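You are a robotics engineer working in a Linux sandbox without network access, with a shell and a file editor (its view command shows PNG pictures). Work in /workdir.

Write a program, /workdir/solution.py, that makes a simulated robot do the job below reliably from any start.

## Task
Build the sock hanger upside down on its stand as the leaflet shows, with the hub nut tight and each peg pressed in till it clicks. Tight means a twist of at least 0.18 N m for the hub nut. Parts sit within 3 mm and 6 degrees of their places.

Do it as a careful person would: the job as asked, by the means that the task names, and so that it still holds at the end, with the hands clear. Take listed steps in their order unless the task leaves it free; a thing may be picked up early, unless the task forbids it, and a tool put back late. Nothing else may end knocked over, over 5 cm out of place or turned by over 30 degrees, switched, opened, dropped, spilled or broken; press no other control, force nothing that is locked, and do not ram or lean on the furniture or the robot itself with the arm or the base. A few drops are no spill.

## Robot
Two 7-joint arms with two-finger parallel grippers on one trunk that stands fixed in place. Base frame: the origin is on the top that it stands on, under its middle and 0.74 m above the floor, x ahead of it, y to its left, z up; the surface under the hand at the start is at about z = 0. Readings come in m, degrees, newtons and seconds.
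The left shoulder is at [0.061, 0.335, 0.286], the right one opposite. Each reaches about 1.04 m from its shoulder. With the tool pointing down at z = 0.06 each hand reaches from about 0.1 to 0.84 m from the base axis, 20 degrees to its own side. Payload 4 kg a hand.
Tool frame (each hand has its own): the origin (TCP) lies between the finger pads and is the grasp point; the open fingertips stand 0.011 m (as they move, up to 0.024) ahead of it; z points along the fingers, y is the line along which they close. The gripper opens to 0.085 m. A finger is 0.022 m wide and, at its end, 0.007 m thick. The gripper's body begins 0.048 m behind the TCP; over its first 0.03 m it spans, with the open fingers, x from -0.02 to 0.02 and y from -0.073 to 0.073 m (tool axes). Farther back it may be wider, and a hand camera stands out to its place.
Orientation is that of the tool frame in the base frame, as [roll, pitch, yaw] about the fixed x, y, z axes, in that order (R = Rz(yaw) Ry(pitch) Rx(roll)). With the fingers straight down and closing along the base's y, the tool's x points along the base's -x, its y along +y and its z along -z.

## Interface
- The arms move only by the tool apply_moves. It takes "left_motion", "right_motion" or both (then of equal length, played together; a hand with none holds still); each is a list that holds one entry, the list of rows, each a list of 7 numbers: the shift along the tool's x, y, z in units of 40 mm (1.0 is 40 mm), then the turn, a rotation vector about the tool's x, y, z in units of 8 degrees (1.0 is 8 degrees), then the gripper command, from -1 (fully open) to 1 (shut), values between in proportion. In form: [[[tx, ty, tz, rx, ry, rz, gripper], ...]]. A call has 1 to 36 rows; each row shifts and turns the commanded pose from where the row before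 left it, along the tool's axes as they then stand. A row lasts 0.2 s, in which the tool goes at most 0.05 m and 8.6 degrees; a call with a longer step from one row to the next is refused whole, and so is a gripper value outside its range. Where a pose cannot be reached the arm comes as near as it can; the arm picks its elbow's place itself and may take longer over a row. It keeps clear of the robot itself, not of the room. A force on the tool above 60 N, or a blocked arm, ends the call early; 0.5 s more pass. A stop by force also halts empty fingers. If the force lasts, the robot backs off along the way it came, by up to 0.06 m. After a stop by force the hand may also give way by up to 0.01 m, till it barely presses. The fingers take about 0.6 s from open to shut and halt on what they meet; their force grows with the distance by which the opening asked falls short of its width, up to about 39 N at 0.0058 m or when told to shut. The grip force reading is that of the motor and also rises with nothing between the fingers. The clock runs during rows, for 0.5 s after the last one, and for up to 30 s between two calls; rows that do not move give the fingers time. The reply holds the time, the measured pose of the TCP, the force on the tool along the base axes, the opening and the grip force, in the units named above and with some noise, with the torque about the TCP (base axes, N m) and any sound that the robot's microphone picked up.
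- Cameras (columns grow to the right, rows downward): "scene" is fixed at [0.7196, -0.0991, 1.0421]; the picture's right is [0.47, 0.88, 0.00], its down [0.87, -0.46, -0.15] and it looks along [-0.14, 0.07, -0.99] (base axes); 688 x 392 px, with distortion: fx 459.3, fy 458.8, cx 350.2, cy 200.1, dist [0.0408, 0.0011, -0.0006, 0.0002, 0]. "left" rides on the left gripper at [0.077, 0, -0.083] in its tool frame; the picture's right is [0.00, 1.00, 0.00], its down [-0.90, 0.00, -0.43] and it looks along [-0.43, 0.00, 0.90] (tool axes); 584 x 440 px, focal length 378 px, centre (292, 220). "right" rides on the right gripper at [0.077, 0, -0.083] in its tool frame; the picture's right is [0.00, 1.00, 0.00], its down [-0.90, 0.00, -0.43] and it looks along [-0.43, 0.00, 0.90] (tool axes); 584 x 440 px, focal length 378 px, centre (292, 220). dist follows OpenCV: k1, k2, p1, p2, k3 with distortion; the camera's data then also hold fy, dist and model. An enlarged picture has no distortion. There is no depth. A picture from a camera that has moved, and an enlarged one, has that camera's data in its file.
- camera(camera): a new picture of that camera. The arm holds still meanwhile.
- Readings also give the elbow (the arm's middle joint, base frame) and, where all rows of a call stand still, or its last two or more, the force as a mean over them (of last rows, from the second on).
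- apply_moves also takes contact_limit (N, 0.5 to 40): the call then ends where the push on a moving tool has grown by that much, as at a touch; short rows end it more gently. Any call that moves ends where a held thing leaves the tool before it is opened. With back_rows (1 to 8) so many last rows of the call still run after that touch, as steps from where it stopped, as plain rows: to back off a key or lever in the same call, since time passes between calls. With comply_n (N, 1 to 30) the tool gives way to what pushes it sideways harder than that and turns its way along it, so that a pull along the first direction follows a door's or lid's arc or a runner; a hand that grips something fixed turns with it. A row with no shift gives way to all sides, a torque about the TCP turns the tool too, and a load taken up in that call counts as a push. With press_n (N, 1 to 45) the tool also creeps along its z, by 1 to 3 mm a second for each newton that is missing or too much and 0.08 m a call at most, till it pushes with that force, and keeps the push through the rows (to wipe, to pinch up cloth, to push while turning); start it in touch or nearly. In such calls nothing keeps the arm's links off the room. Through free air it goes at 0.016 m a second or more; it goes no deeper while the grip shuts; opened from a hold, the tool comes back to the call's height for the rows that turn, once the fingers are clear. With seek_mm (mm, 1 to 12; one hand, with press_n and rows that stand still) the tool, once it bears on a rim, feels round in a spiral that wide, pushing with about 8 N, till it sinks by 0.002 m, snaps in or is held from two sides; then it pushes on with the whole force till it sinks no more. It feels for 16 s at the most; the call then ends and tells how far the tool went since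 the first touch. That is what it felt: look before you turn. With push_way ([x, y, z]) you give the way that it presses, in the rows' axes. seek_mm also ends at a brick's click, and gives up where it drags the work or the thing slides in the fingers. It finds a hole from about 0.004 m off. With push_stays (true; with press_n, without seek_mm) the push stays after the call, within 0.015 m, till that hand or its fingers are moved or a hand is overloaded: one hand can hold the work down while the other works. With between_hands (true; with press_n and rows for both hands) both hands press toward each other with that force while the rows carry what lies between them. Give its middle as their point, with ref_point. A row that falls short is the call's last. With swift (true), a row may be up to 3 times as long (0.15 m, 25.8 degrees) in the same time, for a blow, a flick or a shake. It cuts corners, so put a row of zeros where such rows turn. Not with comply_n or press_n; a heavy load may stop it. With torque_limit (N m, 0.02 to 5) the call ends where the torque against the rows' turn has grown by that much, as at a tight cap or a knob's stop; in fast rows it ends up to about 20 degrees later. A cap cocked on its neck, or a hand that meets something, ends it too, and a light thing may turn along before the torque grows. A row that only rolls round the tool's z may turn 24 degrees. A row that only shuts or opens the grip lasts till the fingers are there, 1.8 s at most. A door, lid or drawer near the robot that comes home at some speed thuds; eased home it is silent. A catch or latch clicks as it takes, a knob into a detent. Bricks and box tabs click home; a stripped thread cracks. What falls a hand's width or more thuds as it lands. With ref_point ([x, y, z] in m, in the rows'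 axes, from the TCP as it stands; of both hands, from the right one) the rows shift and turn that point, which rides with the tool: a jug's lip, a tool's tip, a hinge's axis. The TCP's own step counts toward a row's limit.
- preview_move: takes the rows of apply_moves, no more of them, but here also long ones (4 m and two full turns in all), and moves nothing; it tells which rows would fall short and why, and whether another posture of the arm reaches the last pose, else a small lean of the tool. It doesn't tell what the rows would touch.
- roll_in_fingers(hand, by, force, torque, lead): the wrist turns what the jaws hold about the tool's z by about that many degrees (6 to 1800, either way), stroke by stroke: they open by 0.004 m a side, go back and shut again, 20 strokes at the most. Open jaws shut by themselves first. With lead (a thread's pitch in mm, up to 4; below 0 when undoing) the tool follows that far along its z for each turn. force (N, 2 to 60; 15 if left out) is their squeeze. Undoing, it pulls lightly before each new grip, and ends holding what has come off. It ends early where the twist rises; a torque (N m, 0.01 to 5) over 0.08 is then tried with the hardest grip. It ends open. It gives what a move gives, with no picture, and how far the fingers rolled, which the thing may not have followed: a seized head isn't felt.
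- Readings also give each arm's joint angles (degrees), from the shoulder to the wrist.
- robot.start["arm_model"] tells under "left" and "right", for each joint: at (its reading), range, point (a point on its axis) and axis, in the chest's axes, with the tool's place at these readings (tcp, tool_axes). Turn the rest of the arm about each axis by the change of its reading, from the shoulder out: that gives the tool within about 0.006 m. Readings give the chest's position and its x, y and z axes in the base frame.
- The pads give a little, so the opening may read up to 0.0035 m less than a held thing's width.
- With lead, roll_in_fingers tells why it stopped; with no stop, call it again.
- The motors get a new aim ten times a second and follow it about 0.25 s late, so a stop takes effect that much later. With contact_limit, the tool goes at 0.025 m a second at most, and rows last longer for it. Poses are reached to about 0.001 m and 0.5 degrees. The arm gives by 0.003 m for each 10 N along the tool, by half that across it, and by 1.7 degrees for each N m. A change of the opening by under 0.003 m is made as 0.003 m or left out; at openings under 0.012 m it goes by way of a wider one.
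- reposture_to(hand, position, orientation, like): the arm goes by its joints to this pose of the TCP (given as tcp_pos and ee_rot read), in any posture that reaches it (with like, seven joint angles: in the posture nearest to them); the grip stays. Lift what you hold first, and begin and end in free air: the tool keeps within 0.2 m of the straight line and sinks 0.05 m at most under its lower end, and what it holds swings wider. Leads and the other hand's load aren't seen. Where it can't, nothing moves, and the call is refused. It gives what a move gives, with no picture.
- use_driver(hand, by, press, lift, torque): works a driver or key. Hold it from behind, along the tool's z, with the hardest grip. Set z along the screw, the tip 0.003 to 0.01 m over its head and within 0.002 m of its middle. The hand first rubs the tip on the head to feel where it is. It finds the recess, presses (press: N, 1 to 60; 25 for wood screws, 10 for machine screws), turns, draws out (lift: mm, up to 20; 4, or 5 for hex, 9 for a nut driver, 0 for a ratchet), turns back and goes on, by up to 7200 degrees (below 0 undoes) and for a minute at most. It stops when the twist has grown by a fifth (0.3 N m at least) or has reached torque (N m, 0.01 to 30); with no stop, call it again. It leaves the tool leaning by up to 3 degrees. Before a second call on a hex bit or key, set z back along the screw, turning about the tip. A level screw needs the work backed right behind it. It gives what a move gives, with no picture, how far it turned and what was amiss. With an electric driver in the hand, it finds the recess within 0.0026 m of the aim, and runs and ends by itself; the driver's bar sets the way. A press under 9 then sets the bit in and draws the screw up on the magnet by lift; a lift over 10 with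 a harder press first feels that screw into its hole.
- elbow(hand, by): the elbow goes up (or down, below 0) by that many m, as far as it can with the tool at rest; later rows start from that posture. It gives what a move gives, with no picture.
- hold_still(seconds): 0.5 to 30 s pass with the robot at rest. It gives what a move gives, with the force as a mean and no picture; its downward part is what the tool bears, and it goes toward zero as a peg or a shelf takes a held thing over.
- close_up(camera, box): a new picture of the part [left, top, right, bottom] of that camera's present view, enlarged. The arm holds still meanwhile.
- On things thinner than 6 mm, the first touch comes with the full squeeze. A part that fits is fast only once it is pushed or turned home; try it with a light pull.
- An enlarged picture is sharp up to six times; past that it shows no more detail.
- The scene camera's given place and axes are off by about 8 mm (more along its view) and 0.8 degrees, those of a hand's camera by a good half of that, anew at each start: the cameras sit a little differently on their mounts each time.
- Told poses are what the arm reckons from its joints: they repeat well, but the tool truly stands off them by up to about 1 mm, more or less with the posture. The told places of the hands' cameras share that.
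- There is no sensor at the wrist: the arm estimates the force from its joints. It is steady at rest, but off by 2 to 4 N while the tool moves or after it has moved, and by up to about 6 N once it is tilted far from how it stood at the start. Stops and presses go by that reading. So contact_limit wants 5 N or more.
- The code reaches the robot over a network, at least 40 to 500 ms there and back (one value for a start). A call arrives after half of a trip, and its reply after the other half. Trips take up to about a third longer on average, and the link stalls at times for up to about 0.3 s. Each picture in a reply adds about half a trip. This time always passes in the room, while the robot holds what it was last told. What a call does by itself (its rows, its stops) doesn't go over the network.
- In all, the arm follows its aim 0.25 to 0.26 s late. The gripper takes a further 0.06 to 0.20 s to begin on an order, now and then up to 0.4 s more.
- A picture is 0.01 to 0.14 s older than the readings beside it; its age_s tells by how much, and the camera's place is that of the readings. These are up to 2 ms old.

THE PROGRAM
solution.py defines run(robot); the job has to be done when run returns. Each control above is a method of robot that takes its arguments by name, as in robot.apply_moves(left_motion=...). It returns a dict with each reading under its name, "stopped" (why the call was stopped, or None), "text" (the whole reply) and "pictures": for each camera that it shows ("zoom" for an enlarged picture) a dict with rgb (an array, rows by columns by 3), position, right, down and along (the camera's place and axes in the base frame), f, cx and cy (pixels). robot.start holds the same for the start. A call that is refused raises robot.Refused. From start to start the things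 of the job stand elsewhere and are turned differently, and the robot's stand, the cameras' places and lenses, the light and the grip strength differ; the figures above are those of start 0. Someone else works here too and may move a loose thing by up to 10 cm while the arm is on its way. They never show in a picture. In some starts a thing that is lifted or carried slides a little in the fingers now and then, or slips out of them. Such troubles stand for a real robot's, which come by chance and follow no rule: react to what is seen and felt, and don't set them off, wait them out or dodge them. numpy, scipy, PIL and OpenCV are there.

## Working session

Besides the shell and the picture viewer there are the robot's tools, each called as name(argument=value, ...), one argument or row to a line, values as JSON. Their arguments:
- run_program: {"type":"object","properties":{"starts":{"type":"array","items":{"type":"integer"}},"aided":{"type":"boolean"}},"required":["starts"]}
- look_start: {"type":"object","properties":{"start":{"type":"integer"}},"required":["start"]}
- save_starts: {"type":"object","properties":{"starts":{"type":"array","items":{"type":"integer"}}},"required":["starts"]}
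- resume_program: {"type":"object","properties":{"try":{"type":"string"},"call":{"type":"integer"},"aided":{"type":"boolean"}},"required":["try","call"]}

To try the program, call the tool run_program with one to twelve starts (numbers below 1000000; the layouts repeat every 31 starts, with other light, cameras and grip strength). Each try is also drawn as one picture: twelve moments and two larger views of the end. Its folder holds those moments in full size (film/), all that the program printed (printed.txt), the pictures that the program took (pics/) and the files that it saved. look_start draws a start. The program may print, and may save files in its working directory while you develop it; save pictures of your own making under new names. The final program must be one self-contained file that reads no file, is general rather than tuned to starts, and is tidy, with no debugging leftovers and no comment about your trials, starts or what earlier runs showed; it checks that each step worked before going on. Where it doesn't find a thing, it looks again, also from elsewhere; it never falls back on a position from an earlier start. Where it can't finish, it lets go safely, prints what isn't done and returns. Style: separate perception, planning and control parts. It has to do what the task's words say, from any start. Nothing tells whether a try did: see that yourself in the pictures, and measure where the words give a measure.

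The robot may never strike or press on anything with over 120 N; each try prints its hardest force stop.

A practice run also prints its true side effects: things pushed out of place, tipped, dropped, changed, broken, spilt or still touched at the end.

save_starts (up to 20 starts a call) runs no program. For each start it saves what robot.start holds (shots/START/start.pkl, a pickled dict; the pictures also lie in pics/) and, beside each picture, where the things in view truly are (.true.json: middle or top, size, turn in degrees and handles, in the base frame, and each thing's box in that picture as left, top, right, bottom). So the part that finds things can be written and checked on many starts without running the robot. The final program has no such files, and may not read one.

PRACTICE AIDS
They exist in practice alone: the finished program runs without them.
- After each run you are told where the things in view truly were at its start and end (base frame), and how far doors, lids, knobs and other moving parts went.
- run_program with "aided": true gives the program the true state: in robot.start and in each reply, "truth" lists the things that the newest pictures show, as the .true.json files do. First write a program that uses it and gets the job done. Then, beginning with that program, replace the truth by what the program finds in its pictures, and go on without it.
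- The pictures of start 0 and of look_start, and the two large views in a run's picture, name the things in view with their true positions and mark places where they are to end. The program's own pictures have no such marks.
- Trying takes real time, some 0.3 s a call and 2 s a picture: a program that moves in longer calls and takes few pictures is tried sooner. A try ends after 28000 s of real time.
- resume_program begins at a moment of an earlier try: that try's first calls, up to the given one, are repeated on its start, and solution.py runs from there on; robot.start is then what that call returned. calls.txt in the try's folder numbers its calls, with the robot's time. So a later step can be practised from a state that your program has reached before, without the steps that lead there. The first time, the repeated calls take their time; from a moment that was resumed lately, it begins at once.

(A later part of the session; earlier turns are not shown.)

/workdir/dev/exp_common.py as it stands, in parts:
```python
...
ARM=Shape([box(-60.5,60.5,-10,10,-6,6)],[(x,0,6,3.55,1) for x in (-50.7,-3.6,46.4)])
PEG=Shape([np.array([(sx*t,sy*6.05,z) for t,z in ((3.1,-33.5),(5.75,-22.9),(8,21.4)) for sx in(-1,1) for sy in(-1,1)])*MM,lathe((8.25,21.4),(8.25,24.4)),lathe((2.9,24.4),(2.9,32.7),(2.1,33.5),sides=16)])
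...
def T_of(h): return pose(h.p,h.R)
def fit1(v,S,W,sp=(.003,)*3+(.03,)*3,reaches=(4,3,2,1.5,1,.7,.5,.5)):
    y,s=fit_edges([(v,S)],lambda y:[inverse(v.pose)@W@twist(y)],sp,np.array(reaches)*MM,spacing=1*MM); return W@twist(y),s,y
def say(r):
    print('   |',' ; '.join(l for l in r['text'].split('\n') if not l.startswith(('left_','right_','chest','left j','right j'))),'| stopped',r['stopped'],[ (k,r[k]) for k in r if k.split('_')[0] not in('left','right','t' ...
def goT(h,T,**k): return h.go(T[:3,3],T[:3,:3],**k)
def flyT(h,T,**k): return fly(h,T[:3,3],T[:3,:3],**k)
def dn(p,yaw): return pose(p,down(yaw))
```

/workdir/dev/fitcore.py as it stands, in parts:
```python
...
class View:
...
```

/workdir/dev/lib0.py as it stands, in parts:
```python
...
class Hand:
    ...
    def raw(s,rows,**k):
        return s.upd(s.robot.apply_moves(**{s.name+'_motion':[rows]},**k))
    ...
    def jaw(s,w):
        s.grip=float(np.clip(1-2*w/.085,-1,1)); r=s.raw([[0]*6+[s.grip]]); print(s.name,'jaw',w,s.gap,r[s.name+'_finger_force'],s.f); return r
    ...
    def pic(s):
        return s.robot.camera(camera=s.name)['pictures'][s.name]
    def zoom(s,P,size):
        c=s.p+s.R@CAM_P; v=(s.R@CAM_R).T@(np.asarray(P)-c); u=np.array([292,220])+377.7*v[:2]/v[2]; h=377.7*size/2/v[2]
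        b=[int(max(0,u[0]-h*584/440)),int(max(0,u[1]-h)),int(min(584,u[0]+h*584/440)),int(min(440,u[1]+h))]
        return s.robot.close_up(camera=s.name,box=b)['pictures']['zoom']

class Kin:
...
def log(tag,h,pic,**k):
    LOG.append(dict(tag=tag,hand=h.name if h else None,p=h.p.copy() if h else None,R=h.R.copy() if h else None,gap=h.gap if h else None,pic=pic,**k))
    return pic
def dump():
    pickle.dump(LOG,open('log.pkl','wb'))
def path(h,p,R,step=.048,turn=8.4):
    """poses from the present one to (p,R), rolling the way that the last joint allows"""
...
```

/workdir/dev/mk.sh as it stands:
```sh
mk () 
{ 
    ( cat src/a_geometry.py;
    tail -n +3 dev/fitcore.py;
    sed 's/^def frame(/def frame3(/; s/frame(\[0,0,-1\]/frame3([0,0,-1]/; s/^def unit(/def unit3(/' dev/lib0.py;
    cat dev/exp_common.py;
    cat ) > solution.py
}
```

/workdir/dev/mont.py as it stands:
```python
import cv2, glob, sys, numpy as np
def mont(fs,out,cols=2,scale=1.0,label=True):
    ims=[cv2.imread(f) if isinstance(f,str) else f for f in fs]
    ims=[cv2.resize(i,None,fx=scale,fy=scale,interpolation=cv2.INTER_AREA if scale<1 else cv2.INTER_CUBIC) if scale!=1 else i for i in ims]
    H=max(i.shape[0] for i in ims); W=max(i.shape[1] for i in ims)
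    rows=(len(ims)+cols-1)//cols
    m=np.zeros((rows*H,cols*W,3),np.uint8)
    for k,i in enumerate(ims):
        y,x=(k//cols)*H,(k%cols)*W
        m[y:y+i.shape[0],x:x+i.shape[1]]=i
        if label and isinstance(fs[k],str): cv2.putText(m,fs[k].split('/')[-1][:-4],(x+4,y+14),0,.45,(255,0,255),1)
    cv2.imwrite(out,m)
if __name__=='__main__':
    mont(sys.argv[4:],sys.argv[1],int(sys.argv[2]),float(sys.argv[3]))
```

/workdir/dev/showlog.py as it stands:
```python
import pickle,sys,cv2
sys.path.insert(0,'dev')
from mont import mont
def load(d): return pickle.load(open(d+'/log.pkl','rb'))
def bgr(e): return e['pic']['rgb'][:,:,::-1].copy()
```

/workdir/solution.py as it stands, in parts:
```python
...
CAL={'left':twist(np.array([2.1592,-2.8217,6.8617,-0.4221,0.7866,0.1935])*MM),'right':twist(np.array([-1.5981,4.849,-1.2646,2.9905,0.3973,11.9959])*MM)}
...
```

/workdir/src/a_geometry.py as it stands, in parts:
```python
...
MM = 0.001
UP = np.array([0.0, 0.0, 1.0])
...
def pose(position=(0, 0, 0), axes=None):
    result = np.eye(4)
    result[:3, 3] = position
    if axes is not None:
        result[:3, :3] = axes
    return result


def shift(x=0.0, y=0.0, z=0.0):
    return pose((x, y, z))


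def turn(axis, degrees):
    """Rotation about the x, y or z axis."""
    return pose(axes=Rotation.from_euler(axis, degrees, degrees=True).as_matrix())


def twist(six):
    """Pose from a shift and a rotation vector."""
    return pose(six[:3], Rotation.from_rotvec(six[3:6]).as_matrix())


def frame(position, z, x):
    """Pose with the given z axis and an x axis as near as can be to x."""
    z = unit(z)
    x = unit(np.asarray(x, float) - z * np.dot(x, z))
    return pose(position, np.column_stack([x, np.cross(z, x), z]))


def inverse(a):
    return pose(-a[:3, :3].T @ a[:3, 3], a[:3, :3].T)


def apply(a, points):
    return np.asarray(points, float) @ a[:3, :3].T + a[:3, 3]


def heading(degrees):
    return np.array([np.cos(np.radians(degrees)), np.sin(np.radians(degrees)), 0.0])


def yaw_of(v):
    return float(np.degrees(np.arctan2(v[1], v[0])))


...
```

```bash
cd /workdir; d=$(ls -d runs/*|tail -1); cut -c1-260 $d/printed.txt | grep -v ' go \[.* \(0\.[0-9]*\|deg\) xx' | head -70
```

```text
left fly n 5 dt 2.5 t 2.5 err [ 0.2 -0.6  0.7] 0.00 q7 173 [-5.5, 12.8, -12.2, 93.4, 2.8, 74.0, 172.8]
roll 8 24 dt 4.4 [60.9, 35.5, 94.6, 95.9, -35.4, 87.6, 24.1] [0.4496 0.3001 0.2997] [-179.9, -0.2, 12.2]
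   | t: 6.9 | stopped None [('truth', [{'name': 'hanger arm', 'centre': [0.609, -0.171, 0.018], 'size': [0.121, 0.02, 0.012], 'yaw': -92.0, 'tilt': 0, 'foot_top_z': [0.012, 0.024]}, {'name': 'hanger arm', 'centre': [0.665, -0.145, 0.018], 'size': [0.121, 0.02,
roll -8 24 dt 3.5 [-28.6, 16.8, -43.1, 92.9, 11.8, 74.9, 163.9] [0.4498 0.3006 0.3001] [-180.0, 0.1, 179.8]
   | t: 10.4 | stopped None [('truth', [{'name': 'hanger arm', 'centre': [0.609, -0.171, 0.018], 'size': [0.121, 0.02, 0.012], 'yaw': -92.0, 'tilt': 0, 'foot_top_z': [0.012, 0.024]}, {'name': 'hanger arm', 'centre': [0.665, -0.145, 0.018], 'size': [0.121, 0.02
roll 11 8.5 dt 3.0 [-15.3, 14.0, -25.0, 93.2, 6.3, 74.3, 75.5] [0.45 0.3  0.3 ] [180.0, 0.2, -86.4]
   | t: 13.4 | stopped None [('truth', [{'name': 'hanger arm', 'centre': [0.609, -0.171, 0.018], 'size': [0.121, 0.02, 0.012], 'yaw': -92.0, 'tilt': 0, 'foot_top_z': [0.012, 0.024]}, {'name': 'hanger arm', 'centre': [0.665, -0.145, 0.018], 'size': [0.121, 0.02
roll -11 8.5 dt 3.0999999999999996 [-27.7, 16.6, -41.6, 92.9, 11.1, 74.8, 164.3] [0.4499 0.3005 0.2999] [-179.8, 0.0, -180.0]
   | t: 16.5 | stopped None [('truth', [{'name': 'hanger arm', 'centre': [0.609, -0.171, 0.018], 'size': [0.121, 0.02, 0.012], 'yaw': -92.0, 'tilt': 0, 'foot_top_z': [0.012, 0.024]}, {'name': 'hanger arm', 'centre': [0.665, -0.145, 0.018], 'size': [0.121, 0.02
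[-0.0961 -0.0004 -0.0006]
[-0.0957 -0.0003 -0.0004]
[-0.0957 -0.0003 -0.0004]
left fly n 4 dt 1.6 t 21.8 err [0.4 0.6 0.9] 0.45 q7 156 [-40.6, 8.9, -33.0, 99.7, 4.8, 73.2, 156.7]
right fly n 11 dt 25.1 t 25.1 err [-0.2  0.3 -0.1] 0.17 q7 55 [1.1, 48.1, -29.7, 72.8, 23.9, 65.2, 55.4]
arm 0.9814814925193787 [-0.7858  1.3145  0.8133  0.044   3.0704  2.0715]
right t 27.0 go [ 0.6103 -0.1703  0.0393] err mm [ 0.2589 -0.0395  0.1867] deg 0.16 f [ 0.  -1.1  0.4] gap 0.0404 q [2.2, 55.0, -26.7, 76.8, 26.8, 54.4, 53.3]
right jaw 0 0.02 29.3 [ 0.  -1.2  0.5]
   | t: 28.4 | stopped None [('truth', [{'name': 'hanger arm', 'centre': [0.609, -0.171, 0.018], 'size': [0.121, 0.02, 0.012], 'yaw': -92.0, 'tilt': 0, 'foot_top_z': [0.012, 0.024]}, {'name': 'hanger arm', 'centre': [0.665, -0.145, 0.018], 'size': [0.121, 0.02
right t 30.0 go [ 0.6103 -0.1703  0.1393] err mm [-0.4411  0.3605  0.2867] deg 0.55 f [ 0.9  0.5 -0.6] gap 0.02 q [1.0, 47.9, -30.8, 71.7, 24.8, 67.0, 55.3]
held 0.7861283421516418 [ 0.0092  0.5071 -0.94    0.5874 -8.8223  0.8594]
right fly n 16 dt 4.5 t 34.5 err [1.  0.5 0.7] 0.16 q7 -87 [45.6, 40.4, 4.0, 80.5, -2.6, 59.0, -86.0]
held 0.7380471229553223 [ 0.9302 -0.7018  0.6407  0.6893 -6.206  -4.8522]
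hub 0.5255770683288574 [ 0.4585 -0.5038  0.3457  0.0133  0.2384  0.9678]
right t 36.3 go [0.4554 0.0412 0.1177] err mm [-0.4602 -0.2391 -0.5241] deg 0.30 f [-0.6 -1.7  0.6] gap 0.02 q [46.0, 41.5, 4.3, 82.1, -2.4, 56.4, -86.4]
STOP stopped in row 1 (right hand): the force on the tool changed by as much as was asked; the commanded pose now lies on the row's line, as far along as the tool got
right t 37.9 go [0.4554 0.0412 0.1017] err mm [0.2398 0.5609 9.3759] deg 0.36 f [ 0.2  0.  -0.6] gap 0.02 q [46.0, 42.0, 4.3, 82.5, -2.5, 55.3, -86.3]
   | t: 37.9 ; stopped in row 1 (right hand): the force on the tool changed by as much as was asked; the commanded pose now lies on the row's line, as far along as the tool got | stopped stopped in row 1 (right hand): the force on the tool changed by as much a
right jaw 0.04 0.04 0.2 [-0.2  0.2 -0.3]
   | t: 39.7 | stopped None [('truth', [{'name': 'hanger arm', 'centre': [0.455, 0.041, 0.082], 'size': [0.121, 0.02, 0.012], 'yaw': 135.0, 'tilt': 0, 'foot_top_z': [0.076, 0.088]}, {'name': 'hanger arm', 'centre': [0.665, -0.145, 0.018], 'size': [0.121, 0.02,
right t 41.0 go [0.4555 0.0415 0.1615] err mm [0.3 0.  0.3] deg 0.14 f [-0.4  0.  -1.8] gap 0.04 q [46.2, 38.4, 4.7, 79.0, -2.3, 62.3, -86.4]
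right fly n 6 dt 2.0 t 43.0 err [-0.6 -0.3 -1.6] 0.58 q7 -86 [21.4, 53.2, 11.6, 55.7, -10.0, 72.4, -85.4]
arm 0.9920634627342224 [ 0.621  -1.4677  1.0866  0.8173  3.4768  7.9082]
right t 45.1 go [ 0.6662 -0.144   0.0396] err mm [1.1604 0.5986 0.7134] deg 0.43 f [ 0.5 -0.6 -1.1] gap 0.04 q [22.0, 58.8, 11.2, 61.0, -10.7, 60.8, -84.4]
right jaw 0 0.02 30.0 [ 0.6 -0.9 -0.4]
   | t: 46.5 | stopped None [('truth', [{'name': 'hanger arm', 'centre': [0.455, 0.041, 0.082], 'size': [0.121, 0.02, 0.012], 'yaw': 135.0, 'tilt': 0, 'foot_top_z': [0.076, 0.088]}, {'name': 'hanger arm', 'centre': [0.667, -0.144, 0.018], 'size': [0.121, 0.02,
right t 48.0 go [ 0.6662 -0.144   0.1396] err mm [-0.0396 -0.3014  0.2134] deg 0.30 f [-1.4 -0.3  0.1] gap 0.02 q [21.7, 52.8, 12.0, 54.4, -10.0, 74.0, -85.1]
held 0.8096720576286316 [  0.6018  -2.6624  -1.073    3.5598 -20.1734   3.8934]
right fly n 15 dt 4.3 t 52.3 err [ 0.5  0.  -0.8] 0.28 q7 1 [20.6, 34.6, -19.8, 95.3, 13.5, 51.2, -0.6]
held 0.7740228772163391 [-0.8616  0.8459  0.1477  1.5594 -3.1318 -1.1059]
hub 0.4151684045791626 [-0.1434 -0.1493  0.0083 -0.2218  0.1739 -1.6134]
right t 53.9 go [ 0.4559 -0.0613  0.1188] err mm [-0.1738  0.3289 -0.659 ] deg 0.41 f [-0.6 -1.1 -0.3] gap 0.02 q [20.4, 35.9, -19.8, 96.7, 13.7, 48.5, -0.3]
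right t 55.3 go [ 0.4559 -0.0613  0.1028] err mm [0.0262 0.8289 2.441 ] deg 0.45 f [1.1 0.5 5. ] gap 0.02 q [21.5, 37.0, -18.7, 97.4, 14.5, 46.7, -1.8]
   | t: 55.3 | stopped None [('truth', [{'name': 'hanger arm', 'centre': [0.455, 0.041, 0.082], 'size': [0.121, 0.02, 0.012], 'yaw': 135.0, 'tilt': 0, 'foot_top_z': [0.076, 0.088]}, {'name': 'hanger arm', 'centre': [0.455, -0.06, 0.082], 'size': [0.121, 0.02, 
right jaw 0.04 0.04 0.1 [ 1.1 -0.3  1.1]
   | t: 57.7 | stopped None [('truth', [{'name': 'hanger arm', 'centre': [0.455, 0.041, 0.082], 'size': [0.121, 0.02, 0.012], 'yaw': 135.0, 'tilt': 0, 'foot_top_z': [0.076, 0.088]}, {'name': 'hanger arm', 'centre': [0.455, -0.061, 0.082], 'size': [0.121, 0.02,
right t 58.9 go [ 0.4559 -0.0606  0.155 ] err mm [-0.5 -1.4 -1.2] deg 0.00 f [ 0.5 -0.4 -1.1] gap 0.04 q [20.4, 32.6, -20.1, 94.5, 12.6, 53.8, -0.1]
right fly n 3 dt 2.2 t 61.1 err [ 0.9  1.1 -1.4] 0.30 q7 9 [6.7, 32.5, -17.3, 99.9, 12.0, 49.2, 8.9]
arm 0.9735449552536011 [-1.2826  0.8543  0.7242 -0.8995  6.428  10.0398]
right t 64.0 go [ 0.4905 -0.1859  0.0392] err mm [ 0.0633 -0.8164  0.1758] deg 0.26 f [-0.7 -0.4  0.2] gap 0.04 q [8.7, 41.6, -14.1, 104.0, 15.4, 36.3, 6.8]
right jaw 0 0.02 29.9 [-0.6 -0.2  1. ]
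   | t: 65.4 | stopped None [('truth', [{'name': 'hanger arm', 'centre': [0.455, 0.041, 0.082], 'size': [0.121, 0.02, 0.012], 'yaw': 135.0, 'tilt': 0, 'foot_top_z': [0.076, 0.088]}, {'name': 'hanger arm', 'centre': [0.455, -0.061, 0.082], 'size': [0.121, 0.02,
right t 67.0 go [ 0.4905 -0.1859  0.1392] err mm [-0.5367  0.1836  0.6758] deg 0.28 f [ 1.1 -1.  -0.7] gap 0.02 q [7.0, 31.6, -17.3, 98.8, 11.9, 51.5, 9.3]
held 0.8304747939109802 [-0.0481  0.0386 -0.8124 -0.4292 -9.0051  9.5043]
right fly n 12 dt 3.8 t 70.8 err [0.1 0.1 0.1] 0.32 q7 84 [9.1, 49.8, -39.1, 73.3, 31.3, 67.7, 84.7]
held 0.7468740344047546 [  0.67     0.7191   0.9336  -0.4913 -13.1681  -2.5965]
hub 0.37784940004348755 [-0.3449  0.3143  0.0813 -0.0168  0.0156  4.6447]
right t 72.5 go [ 0.5578 -0.0603  0.1173] err mm [ 0.2456 -0.3155 -0.3164] deg 0.40 f [-0.5 -1.4  0.7] gap 0.02 q [8.4, 50.9, -39.1, 75.0, 31.7, 65.0, 85.1]
right t 74.1 go [ 0.5578 -0.0603  0.1013] err mm [0.6456 0.3845 2.6836] deg 0.37 f [-0.5 -0.8  4.8] gap 0.02 q [9.0, 51.9, -38.3, 75.2, 32.3, 64.0, 84.6]
   | t: 74.1 | stopped None [('truth', [{'name': 'hanger arm', 'centre': [0.455, 0.041, 0.082], 'size': [0.121, 0.02, 0.012], 'yaw': 135.0, 'tilt': 0, 'foot_top_z': [0.076, 0.088]}, {'name': 'hanger arm', 'centre': [0.455, -0.061, 0.082], 'size': [0.121, 0.02,
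right jaw 0.04 0.04 0.0 [ 0.3 -0.5  0.6]
   | t: 76.3 | stopped None [('truth', [{'name': 'hanger arm', 'centre': [0.455, 0.041, 0.082], 'size': [0.121, 0.02, 0.012], 'yaw': 135.0, 'tilt': 0, 'foot_top_z': [0.076, 0.088]}, {'name': 'hanger arm', 'centre': [0.455, -0.061, 0.082], 'size': [0.121, 0.02,
right t 77.7 go [ 0.5582 -0.0597  0.1538] err mm [-0.3 -0.7 -2.2] deg 0.61 f [ 1.1 -1.2 -0.7] gap 0.04 q [8.5, 48.9, -39.9, 71.6, 29.9, 70.3, 86.7]
right fly n 24 dt 5.6 t 83.3 err [ 1.  -0.8 -0.5] 0.41 q7 212 [31.4, 19.8, 11.0, 121.0, -6.0, 39.4, -81.5]
arm 0.9973545074462891 [ 0.1673 -2.4493  1.0047  0.6464  6.3273  3.058 ]
right t 85.3 go [ 0.3781 -0.1928  0.0395] err mm [-0.7492 -0.6867 -0.1047] deg 0.41 f [ 0.3 -0.2  0.9] gap 0.04 q [28.6, 32.8, 7.5, 125.0, -10.5, 23.3, -77.3]
right jaw 0 0.02 30.1 [-0.2 -0.4  0.9]
   | t: 86.8 | stopped None [('truth', [{'name': 'hanger arm', 'centre': [0.455, 0.041, 0.082], 'size': [0.121, 0.02, 0.012], 'yaw': 135.0, 'tilt': 0, 'foot_top_z': [0.076, 0.088]}, {'name': 'hanger arm', 'centre': [0.455, -0.061, 0.082], 'size': [0.121, 0.02,
right t 89.0 go [ 0.3781 -0.1928  0.1395] err mm [ 0.2508  0.7133 -0.3047] deg 0.14 f [ 0.1 -1.2 -1.2] gap 0.02 q [32.7, 19.1, 12.1, 119.5, -6.1, 42.0, -81.5]
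held 0.7499589323997498 [  0.4491   0.5988  -0.7001  -1.8904 -13.6637   8.2194]
right fly n 9 dt 3.3 t 92.3 err [-1.4  0.7 -0.4] 0.32 q7 -158 [48.2, 52.2, 26.6, 60.1, -21.9, 72.6, -159.0]
```

```bash
cd /workdir; sed -i "s/not in('left','right','t','text','stopped','pictures')/not in('left','right','t','text','stopped','pictures','truth')/" dev/exp_common.py; d=$(ls -d runs/*|tail -1); tail -n +71 $d/printed.txt | sed "s/('truth'.*//" | cut -c1-600; tail -12 $d/calls.txt; python3 - <<'EOF'
import sys; sys.path.insert(0,'dev')
from showlog import *
L=load('runs/007_start3')
print([e['tag'] for e in L])
mont([bgr(L[i]) for i in (1,2,3,14,15,16,17,18,19,20,21,22)],'pics/a.png',4,.75)
EOF
```

```text
held 0.7897246479988098 [ 0.2328 -0.168  -0.6659 -0.1187 -9.2793 -6.1599]
hub 0.3599044978618622 [-0.7448 -0.4084  0.2398  0.0267  0.088   6.4371]
right t 93.9 go [0.5566 0.0416 0.119 ] err mm [-0.0028  0.0552  0.4264] deg 0.30 f [ 0.6  0.1 -0.8] gap 0.02 q [47.6, 53.4, 26.1, 60.1, -22.2, 71.8, -158.1]
STOP stopped in row 1 (right hand): the force on the tool changed by as much as was asked; the commanded pose now lies on the row's line, as far along as the tool got
right t 95.8 go [0.5566 0.0416 0.103 ] err mm [0.8972 0.4552 3.5264] deg 0.18 f [-0.6 -0.6  2.2] gap 0.02 q [47.7, 54.4, 26.0, 60.6, -22.4, 70.3, -157.9]
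   | t: 95.8 ; stopped in row 1 (right hand): the force on the tool changed by as much as was asked; the commanded pose now lies on the row's line, as far along as the tool got | stopped stopped in row 1 (right hand): the force on the tool changed by as much as was asked; the commanded pose now lies on the row's line, as far along as the tool got [('stopped in row 1 (right hand)', "the force on the tool changed by as much as was asked; the commanded pose now lies on the row's line, as far along as the tool got"), 
right jaw 0.04 0.04 0.0 [-0.1 -0.5  0.5]
   | t: 97.5 | stopped None [
right t 98.8 go [0.5575 0.042  0.1564] err mm [-0.1  0.  -0.2] deg 0.14 f [-0.2  0.6 -0.6] gap 0.04 q [47.6, 51.6, 26.8, 56.8, -21.4, 76.6, -159.0]
right fly n 7 dt 3.1 t 101.9 err [-0.9  0.4  1.9] 0.67 q7 -165 [24.6, 46.3, 37.9, 75.4, -28.1, 68.0, -165.1]
nut 0.8221697807312012 [ 1.4956  0.0458  1.2965  1.0273 -3.2414 -1.2655]
right t 103.9 go [ 0.6235 -0.282   0.0423] err mm [ 0.2044  0.3542 -0.2965] deg 0.28 f [0.9 0.1 0. ] gap 0.05 q [22.8, 53.9, 34.1, 80.3, -33.4, 56.0, -161.0]
right jaw 0 0.0281 29.8 [ 0.1 -0.2 -0.5]
   | t: 106.0 | stopped None [
right t 107.6 go [ 0.6235 -0.282   0.1623] err mm [-0.5956  0.1542  1.0035] deg 0.37 f [-0.8 -0.9 -1.6] gap 0.0281 q [24.3, 45.0, 38.4, 73.7, -27.9, 70.6, -164.7]
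right fly n 43 dt 10.3 t 117.9 err [ 1.2  0.3 -2. ] 0.43 q7 -194 [10.8, 50.9, -49.5, 77.5, 39.3, 68.9, 116.3]
held 0.605056643486023 [ 0.0231 -0.6326 -0.8123  4.0084  4.8383 -2.3291]
STOP stopped in row 1 (right hand): the force on the tool changed by as much as was asked; the commanded pose now lies on the row's line, as far along as the tool got
right t 120.2 go [ 0.5069 -0.0098  0.1162] err mm [-0.4637 -0.3167  7.6512] deg 0.20 f [-0.4 -0.2  1.5] gap 0.0272 q [11.0, 51.8, -48.9, 78.5, 39.8, 67.4, 115.8]
   | t: 120.2 ; stopped in row 1 (right hand): the force on the tool changed by as much as was asked; the commanded pose now lies on the row's line, as far along as the tool got | stopped stopped in row 1 (right hand): the force on the tool changed by as much as was asked; the commanded pose now lies on the row's line, as far along as the tool got [('stopped in row 1 (right hand)', "the force on the tool changed by as much as was asked; the commanded pose now lies on the row's line, as far along as the tool got"), 
nut z [-0.0004 -0.0003  0.0191]
   | t: 169.9 ; fingers rolled: 720.0 ; strokes: 5 | stopped None [('fingers rolled', 720.0), ('strokes', 5), 
[34.5, 42.2, -1.4, 79.4, 0.6, 58.6, -35.9] [-0.3 -0.4 -0.5] 0.0413 [0.08, -0.05, 0.05] nut z [-0.0007 -0.0004  0.0184]
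   | t: 229.5 ; fingers rolled: 720.0 ; strokes: 6 | stopped None [('fingers rolled', 720.0), ('strokes', 6), 
[35.2, 42.6, -0.3, 78.8, -0.1, 59.2, -35.7] [ 1.2  0.6 -1.3] 0.0408 [0.0, 0.35, 0.07] nut z [ 0.0001 -0.0007  0.0177]
   | t: 271.4 ; fingers rolled: 405.0 ; strokes: 5 ; stopped: the twist at the wrist rose to the torque asked for | stopped the twist at the wrist rose to the torque asked for [('fingers rolled', 405.0), ('strokes', 5), 
[35.8, 42.6, 1.1, 78.7, -1.6, 59.5, -40.0] [ 0.1 -0.2 -0.2] 0.0408 [0.06, 0.05, 0.16] nut z [-0.0003 -0.0008  0.0178]
right t 273.1 go [ 0.5064 -0.0098  0.1826] err mm [0.  0.1 0.6] deg 0.14 f [ 0.1  1.  -0.4] gap 0.0408 q [35.9, 38.7, 1.3, 74.0, -1.4, 68.0, -40.2]
68 117.9 s apply_moves
69 118.2 s close_up
70 120.2 s apply_moves
71 120.6 s camera
72 169.9 s roll_in_fingers
73 170.3 s camera
74 229.5 s roll_in_fingers
75 229.8 s camera
76 271.4 s roll_in_fingers
77 271.7 s camera
78 273.1 s apply_moves
79 273.5 s camera
['armtop', 'armheld', 'armover', 'armin', 'armtop', 'armheld', 'armover', 'armin', 'armtop', 'armheld', 'armover', 'armin', 'armtop', 'armheld', 'armover', 'armin', 'nuttop', 'nutover', 'nuton', 'nutturn', 'nutturn', 'nutturn', 'nutend']
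```

View /workdir/pics/a.png

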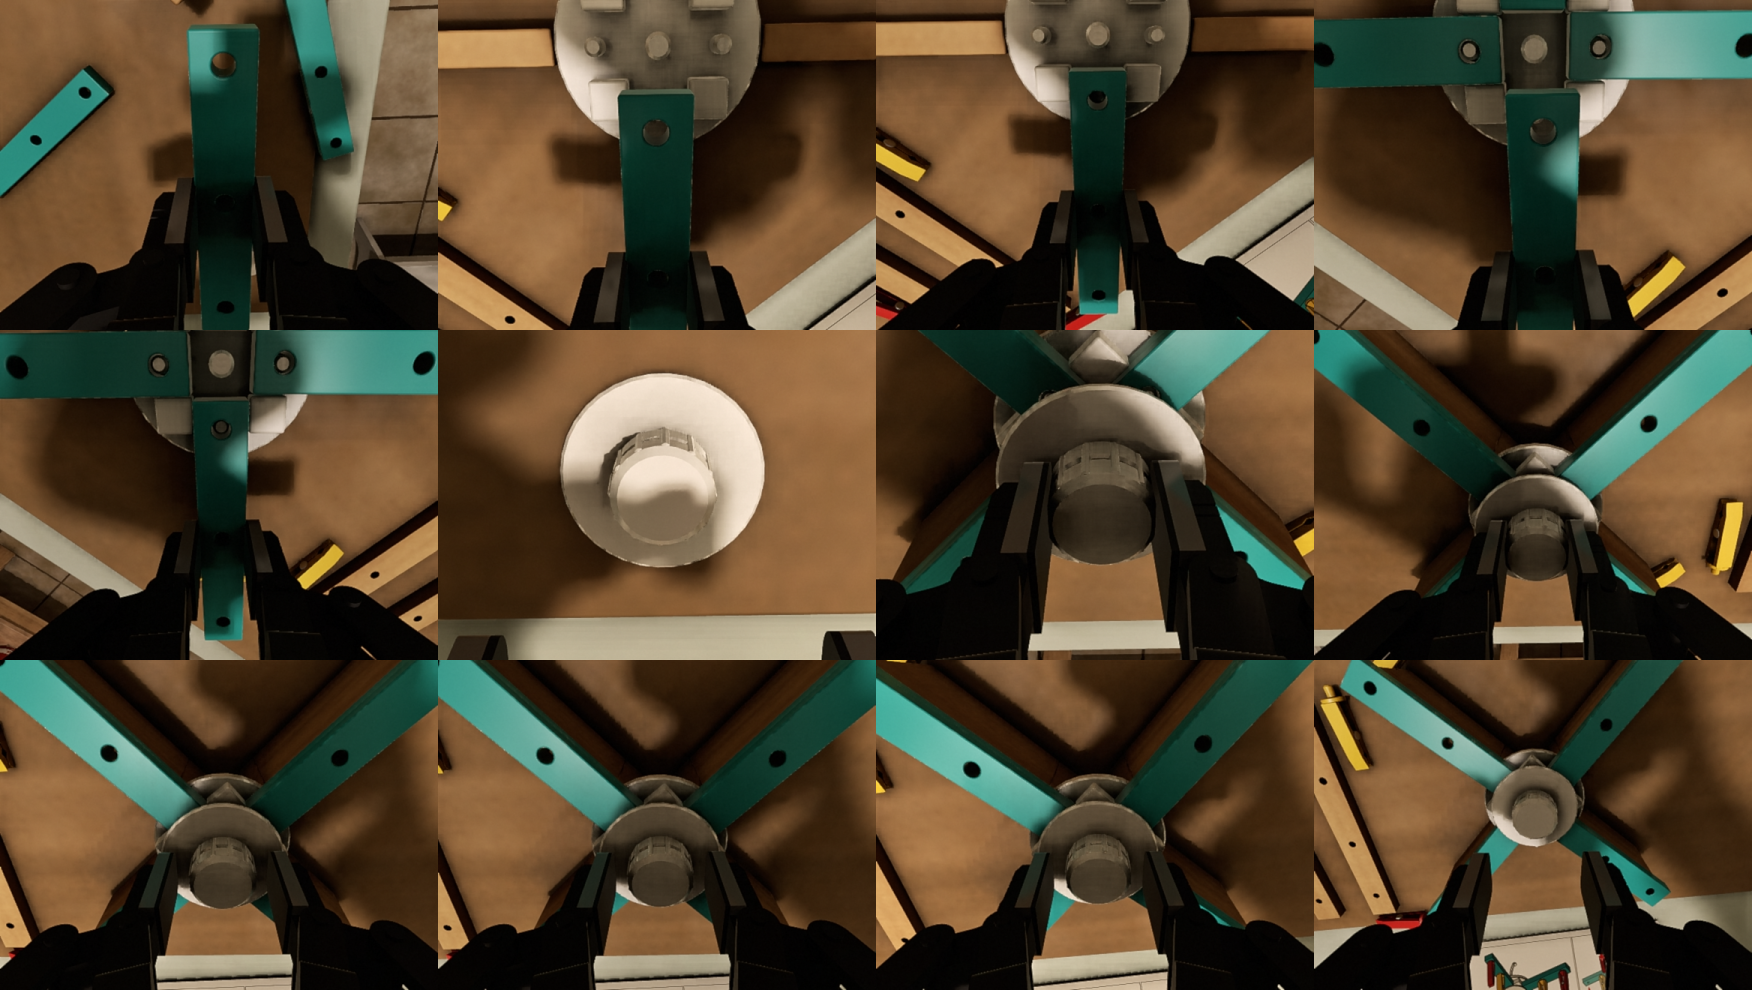

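```bash
cd /workdir; python3 - <<'EOF'
import re,ast
for l in open('runs/007_start3/printed.txt'):
    m=re.search(r"\('truth', (\[.*\])\)\]",l)
    if m:
        T=ast.literal_eval(m.group(1))
        print(l[:22],[(t['name'][-4:],t['centre'],t['yaw'],t['tilt']) for t in T if (t['name']=='hanger arm' and t['centre'][2]>.06) or t['name'] in('hanger hub','hub nut')][-4:])
EOF
```

```text
   | t: 6.9 | stopped  [(' nut', [0.622, -0.282, 0.023], 176.0, 0), (' hub', [0.505, -0.01, 0.055], 135.0, 0)]
   | t: 10.4 | stopped [(' nut', [0.622, -0.282, 0.023], 176.0, 0), (' hub', [0.505, -0.01, 0.055], 135.0, 0)]
   | t: 13.4 | stopped [(' nut', [0.622, -0.282, 0.023], 176.0, 0), (' hub', [0.505, -0.01, 0.055], 135.0, 0)]
   | t: 16.5 | stopped [(' nut', [0.622, -0.282, 0.023], 176.0, 0), (' hub', [0.505, -0.01, 0.055], 135.0, 0)]
   | t: 28.4 | stopped [(' nut', [0.622, -0.282, 0.023], 176.0, 0), (' hub', [0.505, -0.01, 0.055], 135.0, 0)]
   | t: 37.9 ; stopped [(' arm', [0.455, 0.041, 0.089], 135.0, 0), (' nut', [0.622, -0.282, 0.023], 176.0, 0), (' hub', [0.505, -0.01, 0.055], 134.0, 0)]
   | t: 39.7 | stopped [(' arm', [0.455, 0.041, 0.082], 135.0, 0), (' nut', [0.622, -0.282, 0.023], 176.0, 0), (' hub', [0.505, -0.01, 0.055], 134.0, 0)]
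   | t: 46.5 | stopped [(' arm', [0.455, 0.041, 0.082], 135.0, 0), (' nut', [0.622, -0.282, 0.023], 176.0, 0), (' hub', [0.505, -0.01, 0.055], 134.0, 0)]
   | t: 55.3 | stopped [(' arm', [0.455, 0.041, 0.082], 135.0, 0), (' arm', [0.455, -0.06, 0.082], -135.0, 1), (' nut', [0.622, -0.282, 0.023], 176.0, 0), (' hub', [0.506, -0.01, 0.055], 135.0, 0)]
   | t: 57.7 | stopped [(' arm', [0.455, 0.041, 0.082], 135.0, 0), (' arm', [0.455, -0.061, 0.082], -135.0, 0), (' nut', [0.622, -0.282, 0.023], 176.0, 0), (' hub', [0.506, -0.01, 0.055], 135.0, 0)]
   | t: 65.4 | stopped [(' arm', [0.455, 0.041, 0.082], 135.0, 0), (' arm', [0.455, -0.061, 0.082], -135.0, 0), (' nut', [0.622, -0.282, 0.023], 176.0, 0), (' hub', [0.506, -0.01, 0.055], 135.0, 0)]
   | t: 74.1 | stopped [(' arm', [0.455, -0.061, 0.082], -135.0, 0), (' arm', [0.557, -0.06, 0.082], -45.0, 1), (' nut', [0.622, -0.282, 0.023], 176.0, 0), (' hub', [0.506, -0.01, 0.055], 135.0, 0)]
   | t: 76.3 | stopped [(' arm', [0.455, -0.061, 0.082], -135.0, 0), (' arm', [0.557, -0.06, 0.082], -45.0, 0), (' nut', [0.622, -0.282, 0.023], 176.0, 0), (' hub', [0.506, -0.01, 0.055], 135.0, 0)]
   | t: 86.8 | stopped [(' arm', [0.455, -0.061, 0.082], -135.0, 0), (' arm', [0.557, -0.06, 0.082], -45.0, 0), (' nut', [0.622, -0.282, 0.023], 176.0, 0), (' hub', [0.506, -0.01, 0.055], 135.0, 0)]
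   | t: 95.8 ; stopped [(' arm', [0.557, -0.06, 0.082], -45.0, 0), (' arm', [0.556, 0.041, 0.083], 46.0, 1), (' nut', [0.622, -0.282, 0.023], 176.0, 0), (' hub', [0.506, -0.01, 0.055], 135.0, 0)]
   | t: 97.5 | stopped [(' arm', [0.557, -0.06, 0.082], -45.0, 0), (' arm', [0.556, 0.041, 0.082], 46.0, 0), (' nut', [0.622, -0.282, 0.023], 176.0, 0), (' hub', [0.506, -0.01, 0.055], 135.0, 0)]
   | t: 106.0 | stoppe [(' arm', [0.557, -0.06, 0.082], -45.0, 0), (' arm', [0.556, 0.041, 0.082], 46.0, 0), (' nut', [0.622, -0.282, 0.023], 175.0, 0), (' hub', [0.506, -0.01, 0.055], 135.0, 0)]
   | t: 120.2 ; stoppe [(' arm', [0.556, -0.06, 0.082], -44.0, 0), (' arm', [0.556, 0.041, 0.082], 46.0, 0), (' nut', [0.505, -0.011, 0.105], 166.0, 0), (' hub', [0.505, -0.011, 0.055], 135.0, 0)]
   | t: 169.9 ; finger [(' arm', [0.554, -0.062, 0.082], -46.0, 0), (' arm', [0.557, 0.039, 0.082], 44.0, 0), (' nut', [0.505, -0.01, 0.102], 166.0, 0), (' hub', [0.505, -0.01, 0.055], 130.0, 0)]
   | t: 229.5 ; finger [(' arm', [0.554, -0.063, 0.082], -46.0, 0), (' arm', [0.557, 0.039, 0.082], 44.0, 0), (' nut', [0.505, -0.01, 0.1], 166.0, 0), (' hub', [0.505, -0.01, 0.055], 130.0, 0)]
   | t: 271.4 ; finger [(' arm', [0.556, -0.061, 0.082], -44.0, 0), (' arm', [0.556, 0.04, 0.082], 46.0, 0), (' nut', [0.505, -0.01, 0.098], 102.0, 0), (' hub', [0.505, -0.01, 0.055], 131.0, 0)]
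```

View /workdir/runs/007_start3/film.png

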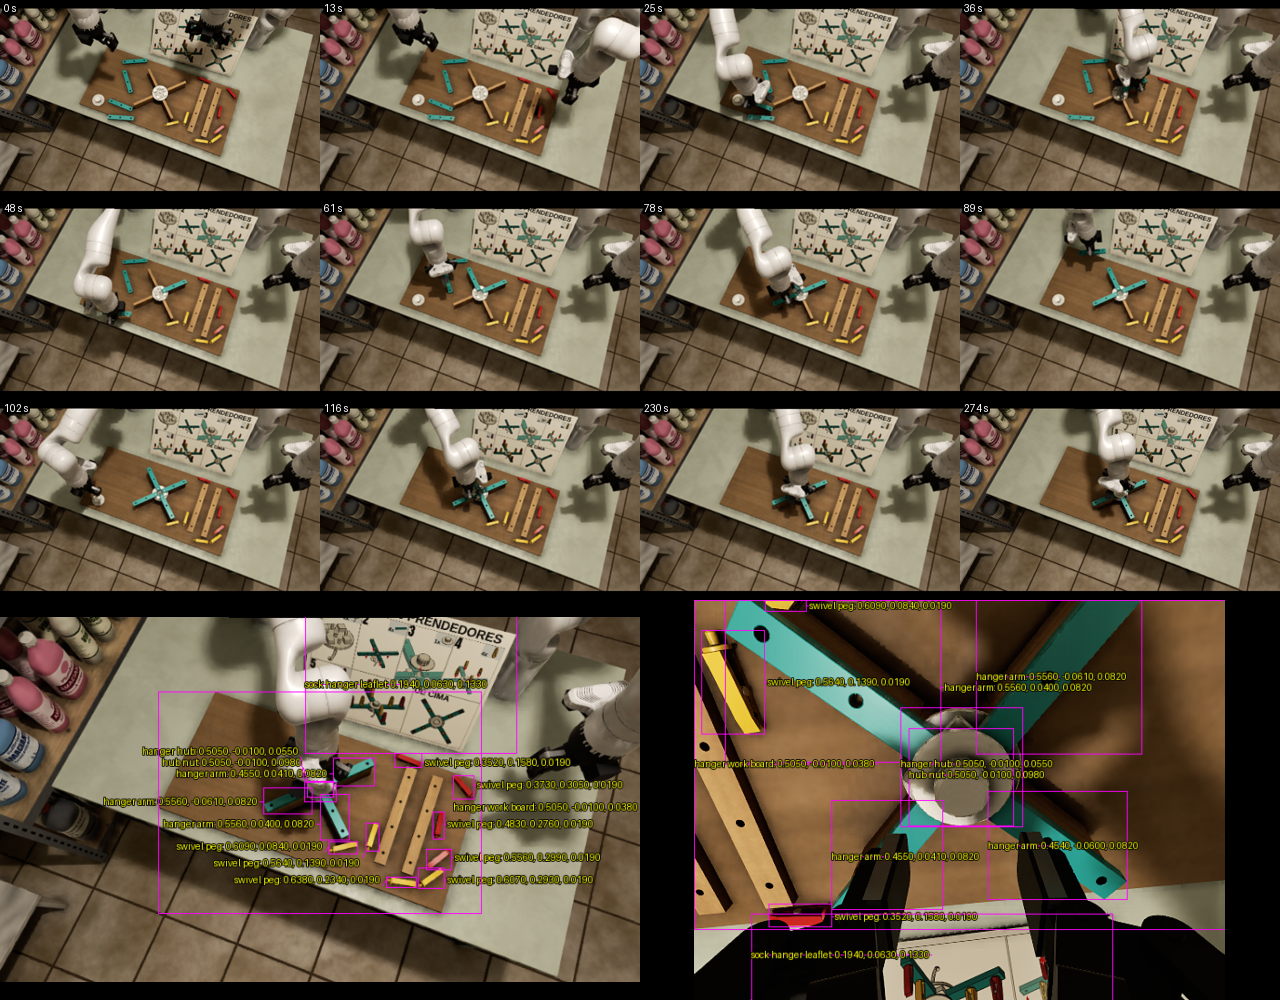

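```bash
cd /workdir; source dev/mk.sh; python3 - <<'EOF' > dev/model3.py
import pickle
s=pickle.load(open('shots/3/start.pkl','rb'))
print("START3=",{k:s[k] for k in('arm_model','chest axes','chest position')})
print('''CAL={'left':twist(np.array([2.1592,-2.8217,6.8617,-0.4221,0.7866,0.1935])*MM),'right':twist(np.array([-1.5981,4.849,-1.2646,2.9905,0.3973,11.9959])*MM)}
HH={'left':pose([.505,-.01,.076])@turn('z',135)@twist(np.array([1.2421,-0.0141,0.2104,-0.1818,-0.2563,0.4494])*MM),'right':pose([.505,-.01,.076])@turn('z',135)@twist(np.array([-0.5899,-1.4853,0.546,-0.2087,0.4944,4.0302])*MM)}''')
EOF
(cat dev/model3.py; cat <<'EOF'
def run(robot):
    print(robot.start.keys())
    A=Hand(robot,'left'); B=Hand(robot,'right'); H=HH['right']
    for h in (A,B): h.kin=Kin(START3,h.name)
    B.grip=1-2*.036/.085
    pegs=[([0.609,0.084,0.019],125,'par',0),([0.638,0.234,0.019],102,'cross',1),([0.483,0.276,0.019],-176,'par2',2)]
    try:
      for c,yaw,mode,k in pegs:
        c=np.array(c); u=-heading(yaw)
        flyT(B,frame([.5,-.2,.28],[0,1,-1],[0,-1,-1]))
        A.grip=1-2*.03/.085
        goT(A,pose([A.p[0],A.p[1],max(.2,A.p[2])],A.R))
        flyT(A,dn(c+u*.007+[0,0,.14],yaw+180))
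        v=View(log('pegtop',A,A.zoom(c,.09)),CAL['left']); P,s,y=fit1(v,PEG,frame(c,u+UP*.05,UP)); print('peg',s,y*1000)
        G=dn(apply(P,[0,0,.007])+[0,0,.0185],yaw_of(P[:3,2])); goT(A,G); A.jaw(0); E=inverse(T_of(A))@P
        goT(A,shift(z=.17)@G)
        flyT(A,frame([.5,.05,.25],[0,-1,-1],[0,1,-1]))
        v=View(log('pegA',A,A.zoom(apply(T_of(A)@E,[0,0,.01]),.06)),CAL['left']); P,s,y=fit1(v,PEG,T_of(A)@E); print('pegA',s,y*1000)
        hold={'par':turn('z',180),'par2':np.eye(4),'cross':turn('z',90)}[mode]@shift(z=-.0335)
        flyT(B,P@hold@shift(z=-.045)); B.raw([[0]*6+[B.grip]])
        log('scene',None,robot.camera(camera='scene')['pictures']['scene'])
        v=View(log('pegB0',B,B.zoom(P[:3,3],.08)),CAL['right']); P,s,y=fit1(v,PEG,P); print('pegB0',s,y*1000)
        say(goT(B,P@hold)); log('hand',B,B.pic()); log('hand',A,A.pic())
        say(B.jaw(0)); print(B.r['left_ft_force'])
        say(A.jaw(.03)); F=inverse(hold)
        goT(A,T_of(A)@shift(z=-.08))
        v=View(log('pegB1',B,B.zoom(apply(T_of(B)@F,[0,0,0]),.07)),CAL['right']); P,s,y=fit1(v,PEG,T_of(B)@F); print('pegB1',s,y*1000); F=inverse(T_of(B))@P
        v=View(log('pegfromA',A,A.pic()),CAL['left'])
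        flyT(A,dn([.45,.3,.3],yaw_of(A.R[:,0])))
        arm=H@turn('z',90*k)@shift(.0717,0,.006)
        seat=arm@shift(-.0036,0,.006+.0244)@turn('x',180)
        if (seat@inverse(F))[:3,0]@B.R[:,0]<0: seat=seat@turn('z',180)
        rel=inverse(arm)@seat
        flyT(B,shift(z=.035)@seat@inverse(F)); B.raw([[0]*6+[B.grip]])
        v=View(log('pegover',B,B.zoom(seat[:3,3]+[0,0,.005],.11)),CAL['right']); P,s,y=fit1(v,PEG,T_of(B)@F); print('pegover',s,y*1000); F=inverse(T_of(B))@P
        arm,s,y=fit1(v,ARM,arm,(.002,.002,.001,.003,.003,.02)); print('arm',s,y*1000); seat=arm@rel
        G=seat@inverse(F)
        goT(B,shift(z=.012)@G)
        log('pegnear',B,B.zoom(seat[:3,3]-[0,0,.015],.06))
        for dz in (.007,.005,.003,.001,-.001,-.003,-.005,-.007):
            r=goT(B,shift(z=dz)@G,still=2); print('   dz',dz,'height',(T_of(B)@F)[2,3]-seat[2,3]); say(r)
            if B.f[2]>30: break
        log('pegin',B,B.zoom(seat[:3,3]-[0,0,.015],.06))
        goT(B,G); B.jaw(.03); goT(B,shift(z=.06)@G)
        log('pegdone',B,B.zoom(seat[:3,3],.1)); B.grip=1-2*.036/.085
    finally: dump()
EOF
) | mk; python3 -c "import solution"
```

```text
(no output)
```

resume_program(
  try="007_start3",
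  call=79,
  aided=true,
)

```text
start 3: the program ran to its end; ended at 442 s after 120 calls; force stops 1, the hardest at 60 N; side effects: none; picture: runs/008_start3/film.png
truly, at the start (base frame, m): hanger arm middle [0.609, -0.171, 0.018], turned -92.0 degrees; hanger arm middle [0.665, -0.145, 0.018], turned 106.0 degrees; hanger arm middle [0.489, -0.186, 0.018], turned -142.0 degrees; hanger arm middle [0.376, -0.194, 0.018], turned 115.0 degrees; swivel peg middle [0.607, 0.293, 0.019], turned 145.0 degrees; swivel peg middle [0.556, 0.299, 0.019], turned -32.0 degrees; swivel peg middle [0.564, 0.139, 0.019], turned -178.0 degrees; swivel peg middle [0.352, 0.158, 0.019], turned 90.0 degrees; swivel peg middle [0.638, 0.234, 0.019], turned 102.0 degrees; swivel peg middle [0.483, 0.276, 0.019], turned -176.0 degrees; swivel peg middle [0.609, 0.084, 0.019], turned 125.0 degrees; swivel peg middle [0.373, 0.305, 0.019], turned -126.0 degrees; hub nut middle [0.622, -0.282, 0.023], turned 176.0 degrees; sock hanger leaflet middle [0.194, 0.063, 0.133], turned 93.0 degrees; hanger hub middle [0.505, -0.01, 0.055], turned 135.0 degrees; hanger work board middle [0.505, -0.01, 0.038], turned 90.0 degrees
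truly, at the end (base frame, m): hanger arm middle [0.455, 0.041, 0.082], turned 136.0 degrees; hanger arm middle [0.454, -0.06, 0.082], turned -134.0 degrees; hanger arm middle [0.555, -0.061, 0.082], turned -44.0 degrees; hanger arm middle [0.556, 0.04, 0.082], turned 46.0 degrees; swivel peg middle [0.607, 0.293, 0.019], turned 145.0 degrees; swivel peg middle [0.556, 0.299, 0.019], turned -32.0 degrees; swivel peg middle [0.564, 0.139, 0.019], turned -178.0 degrees; swivel peg middle [0.352, 0.158, 0.019], turned 90.0 degrees; swivel peg middle [0.485, -0.087, 0.02], turned 49.0 degrees; swivel peg middle [0.553, -0.058, 0.113], turned 136.0 degrees; swivel peg middle [0.609, 0.085, 0.019], turned 125.0 degrees; swivel peg middle [0.373, 0.305, 0.019], turned -126.0 degrees; hub nut middle [0.505, -0.01, 0.098], turned 102.0 degrees; hanger hub middle [0.505, -0.01, 0.055], turned 132.0 degrees; hanger work board middle [0.505, -0.01, 0.038], turned 90.0 degrees; sock hanger leaflet middle [0.194, 0.063, 0.133], turned 93.0 degrees
mm [0.0444 0.3765 1.0292] deg 0.43 f [0.3 0.4 1.9] gap 0.012 q [32.4, 41.7, 5.9, 74.2, -3.7, 64.1, 110.2]
   dz 0.005 height 0.006027710854010632
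   | t: 428.0 ; stops so far: 1, the hardest at 60 N | stopped None [('stops so far', '1, the hardest at 60 N')]
right t 429.4 go [ 0.5534 -0.0573  0.1502] err mm [-0.3556  0.3765 -1.3708] deg 0.44 f [ 0.9 -1.4 -0.1] gap 0.012 q [32.6, 41.6, 6.1, 75.4, -3.6, 62.6, 109.7]
   dz 0.003 height 0.0016372397071116318
   | t: 429.4 ; stops so far: 1, the hardest at 60 N | stopped None [('stops so far', '1, the hardest at 60 N')]
right t 430.9 go [ 0.5534 -0.0573  0.1482] err mm [ 0.1444 -0.4235  0.2292] deg 0.41 f [ 1.  -0.6 -0.8] gap 0.012 q [32.0, 41.9, 5.8, 74.9, -4.0, 63.2, 110.2]
   dz 0.001 height 0.0012228633328852656
   | t: 430.9 ; stops so far: 1, the hardest at 60 N | stopped None [('stops so far', '1, the hardest at 60 N')]
right t 432.3 go [ 0.5534 -0.0573  0.1462] err mm [0.1444 0.4765 0.0292] deg 0.44 f [ 1.8 -2.   0.6] gap 0.012 q [32.5, 42.1, 5.9, 74.9, -3.4, 62.9, 110.0]
   dz -0.001 height -0.0009661250163174595
   | t: 432.3 ; stops so far: 1, the hardest at 60 N | stopped None [('stops so far', '1, the hardest at 60 N')]
right t 433.7 go [ 0.5534 -0.0573  0.1442] err mm [-0.2556 -0.1235  1.7292] deg 0.22 f [ 1.5 -1.4  4.1] gap 0.012 q [32.2, 41.9, 5.8, 75.4, -3.8, 62.5, 109.9]
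   dz -0.003 height -0.0012715911229780469
   | t: 433.7 ; stops so far: 1, the hardest at 60 N | stopped None [('stops so far', '1, the hardest at 60 N')]
right t 435.1 go [ 0.5534 -0.0573  0.1422] err mm [-0.0556 -0.1235  3.6292] deg 0.33 f [-0.8 -2.5 10. ] gap 0.012 q [32.1, 41.9, 5.6, 75.3, -3.7, 62.5, 110.4]
   dz -0.005 height -0.0013715911229780497
   | t: 435.1 ; stops so far: 1, the hardest at 60 N | stopped None [('stops so far', '1, the hardest at 60 N')]
right t 436.6 go [ 0.5534 -0.0573  0.1402] err mm [ 0.2444 -0.0235  5.5292] deg 0.21 f [-1.9 -3.9 18. ] gap 0.012 q [32.0, 42.0, 5.6, 75.2, -3.8, 62.6, 110.1]
   dz -0.007 height -0.0014734330120430433
   | t: 436.6 ; stops so far: 1, the hardest at 60 N | stopped None [('stops so far', '1, the hardest at 60 N')]
right t 438.2 go [ 0.5534 -0.0573  0.1472] err mm [ 0.0444  0.3765 -1.3708] deg 0.28 f [-0.7 -3.4 15.2] gap 0.012 q [32.4, 41.9, 5.8, 75.4, -3.5, 62.3, 109.7]
right jaw 0.03 0.03 0.1 [ 1.1 -1.3 -0.3]
right t 441.7 go [ 0.5534 -0.0573  0.2072] err mm [ 0.3444 -0.5235 -9.0708] deg 0.32 f [ 0.5  0.5 -1.5] gap 0.03 q [31.9, 39.2, 5.2, 70.2, -2.7, 70.6, 109.2]
```

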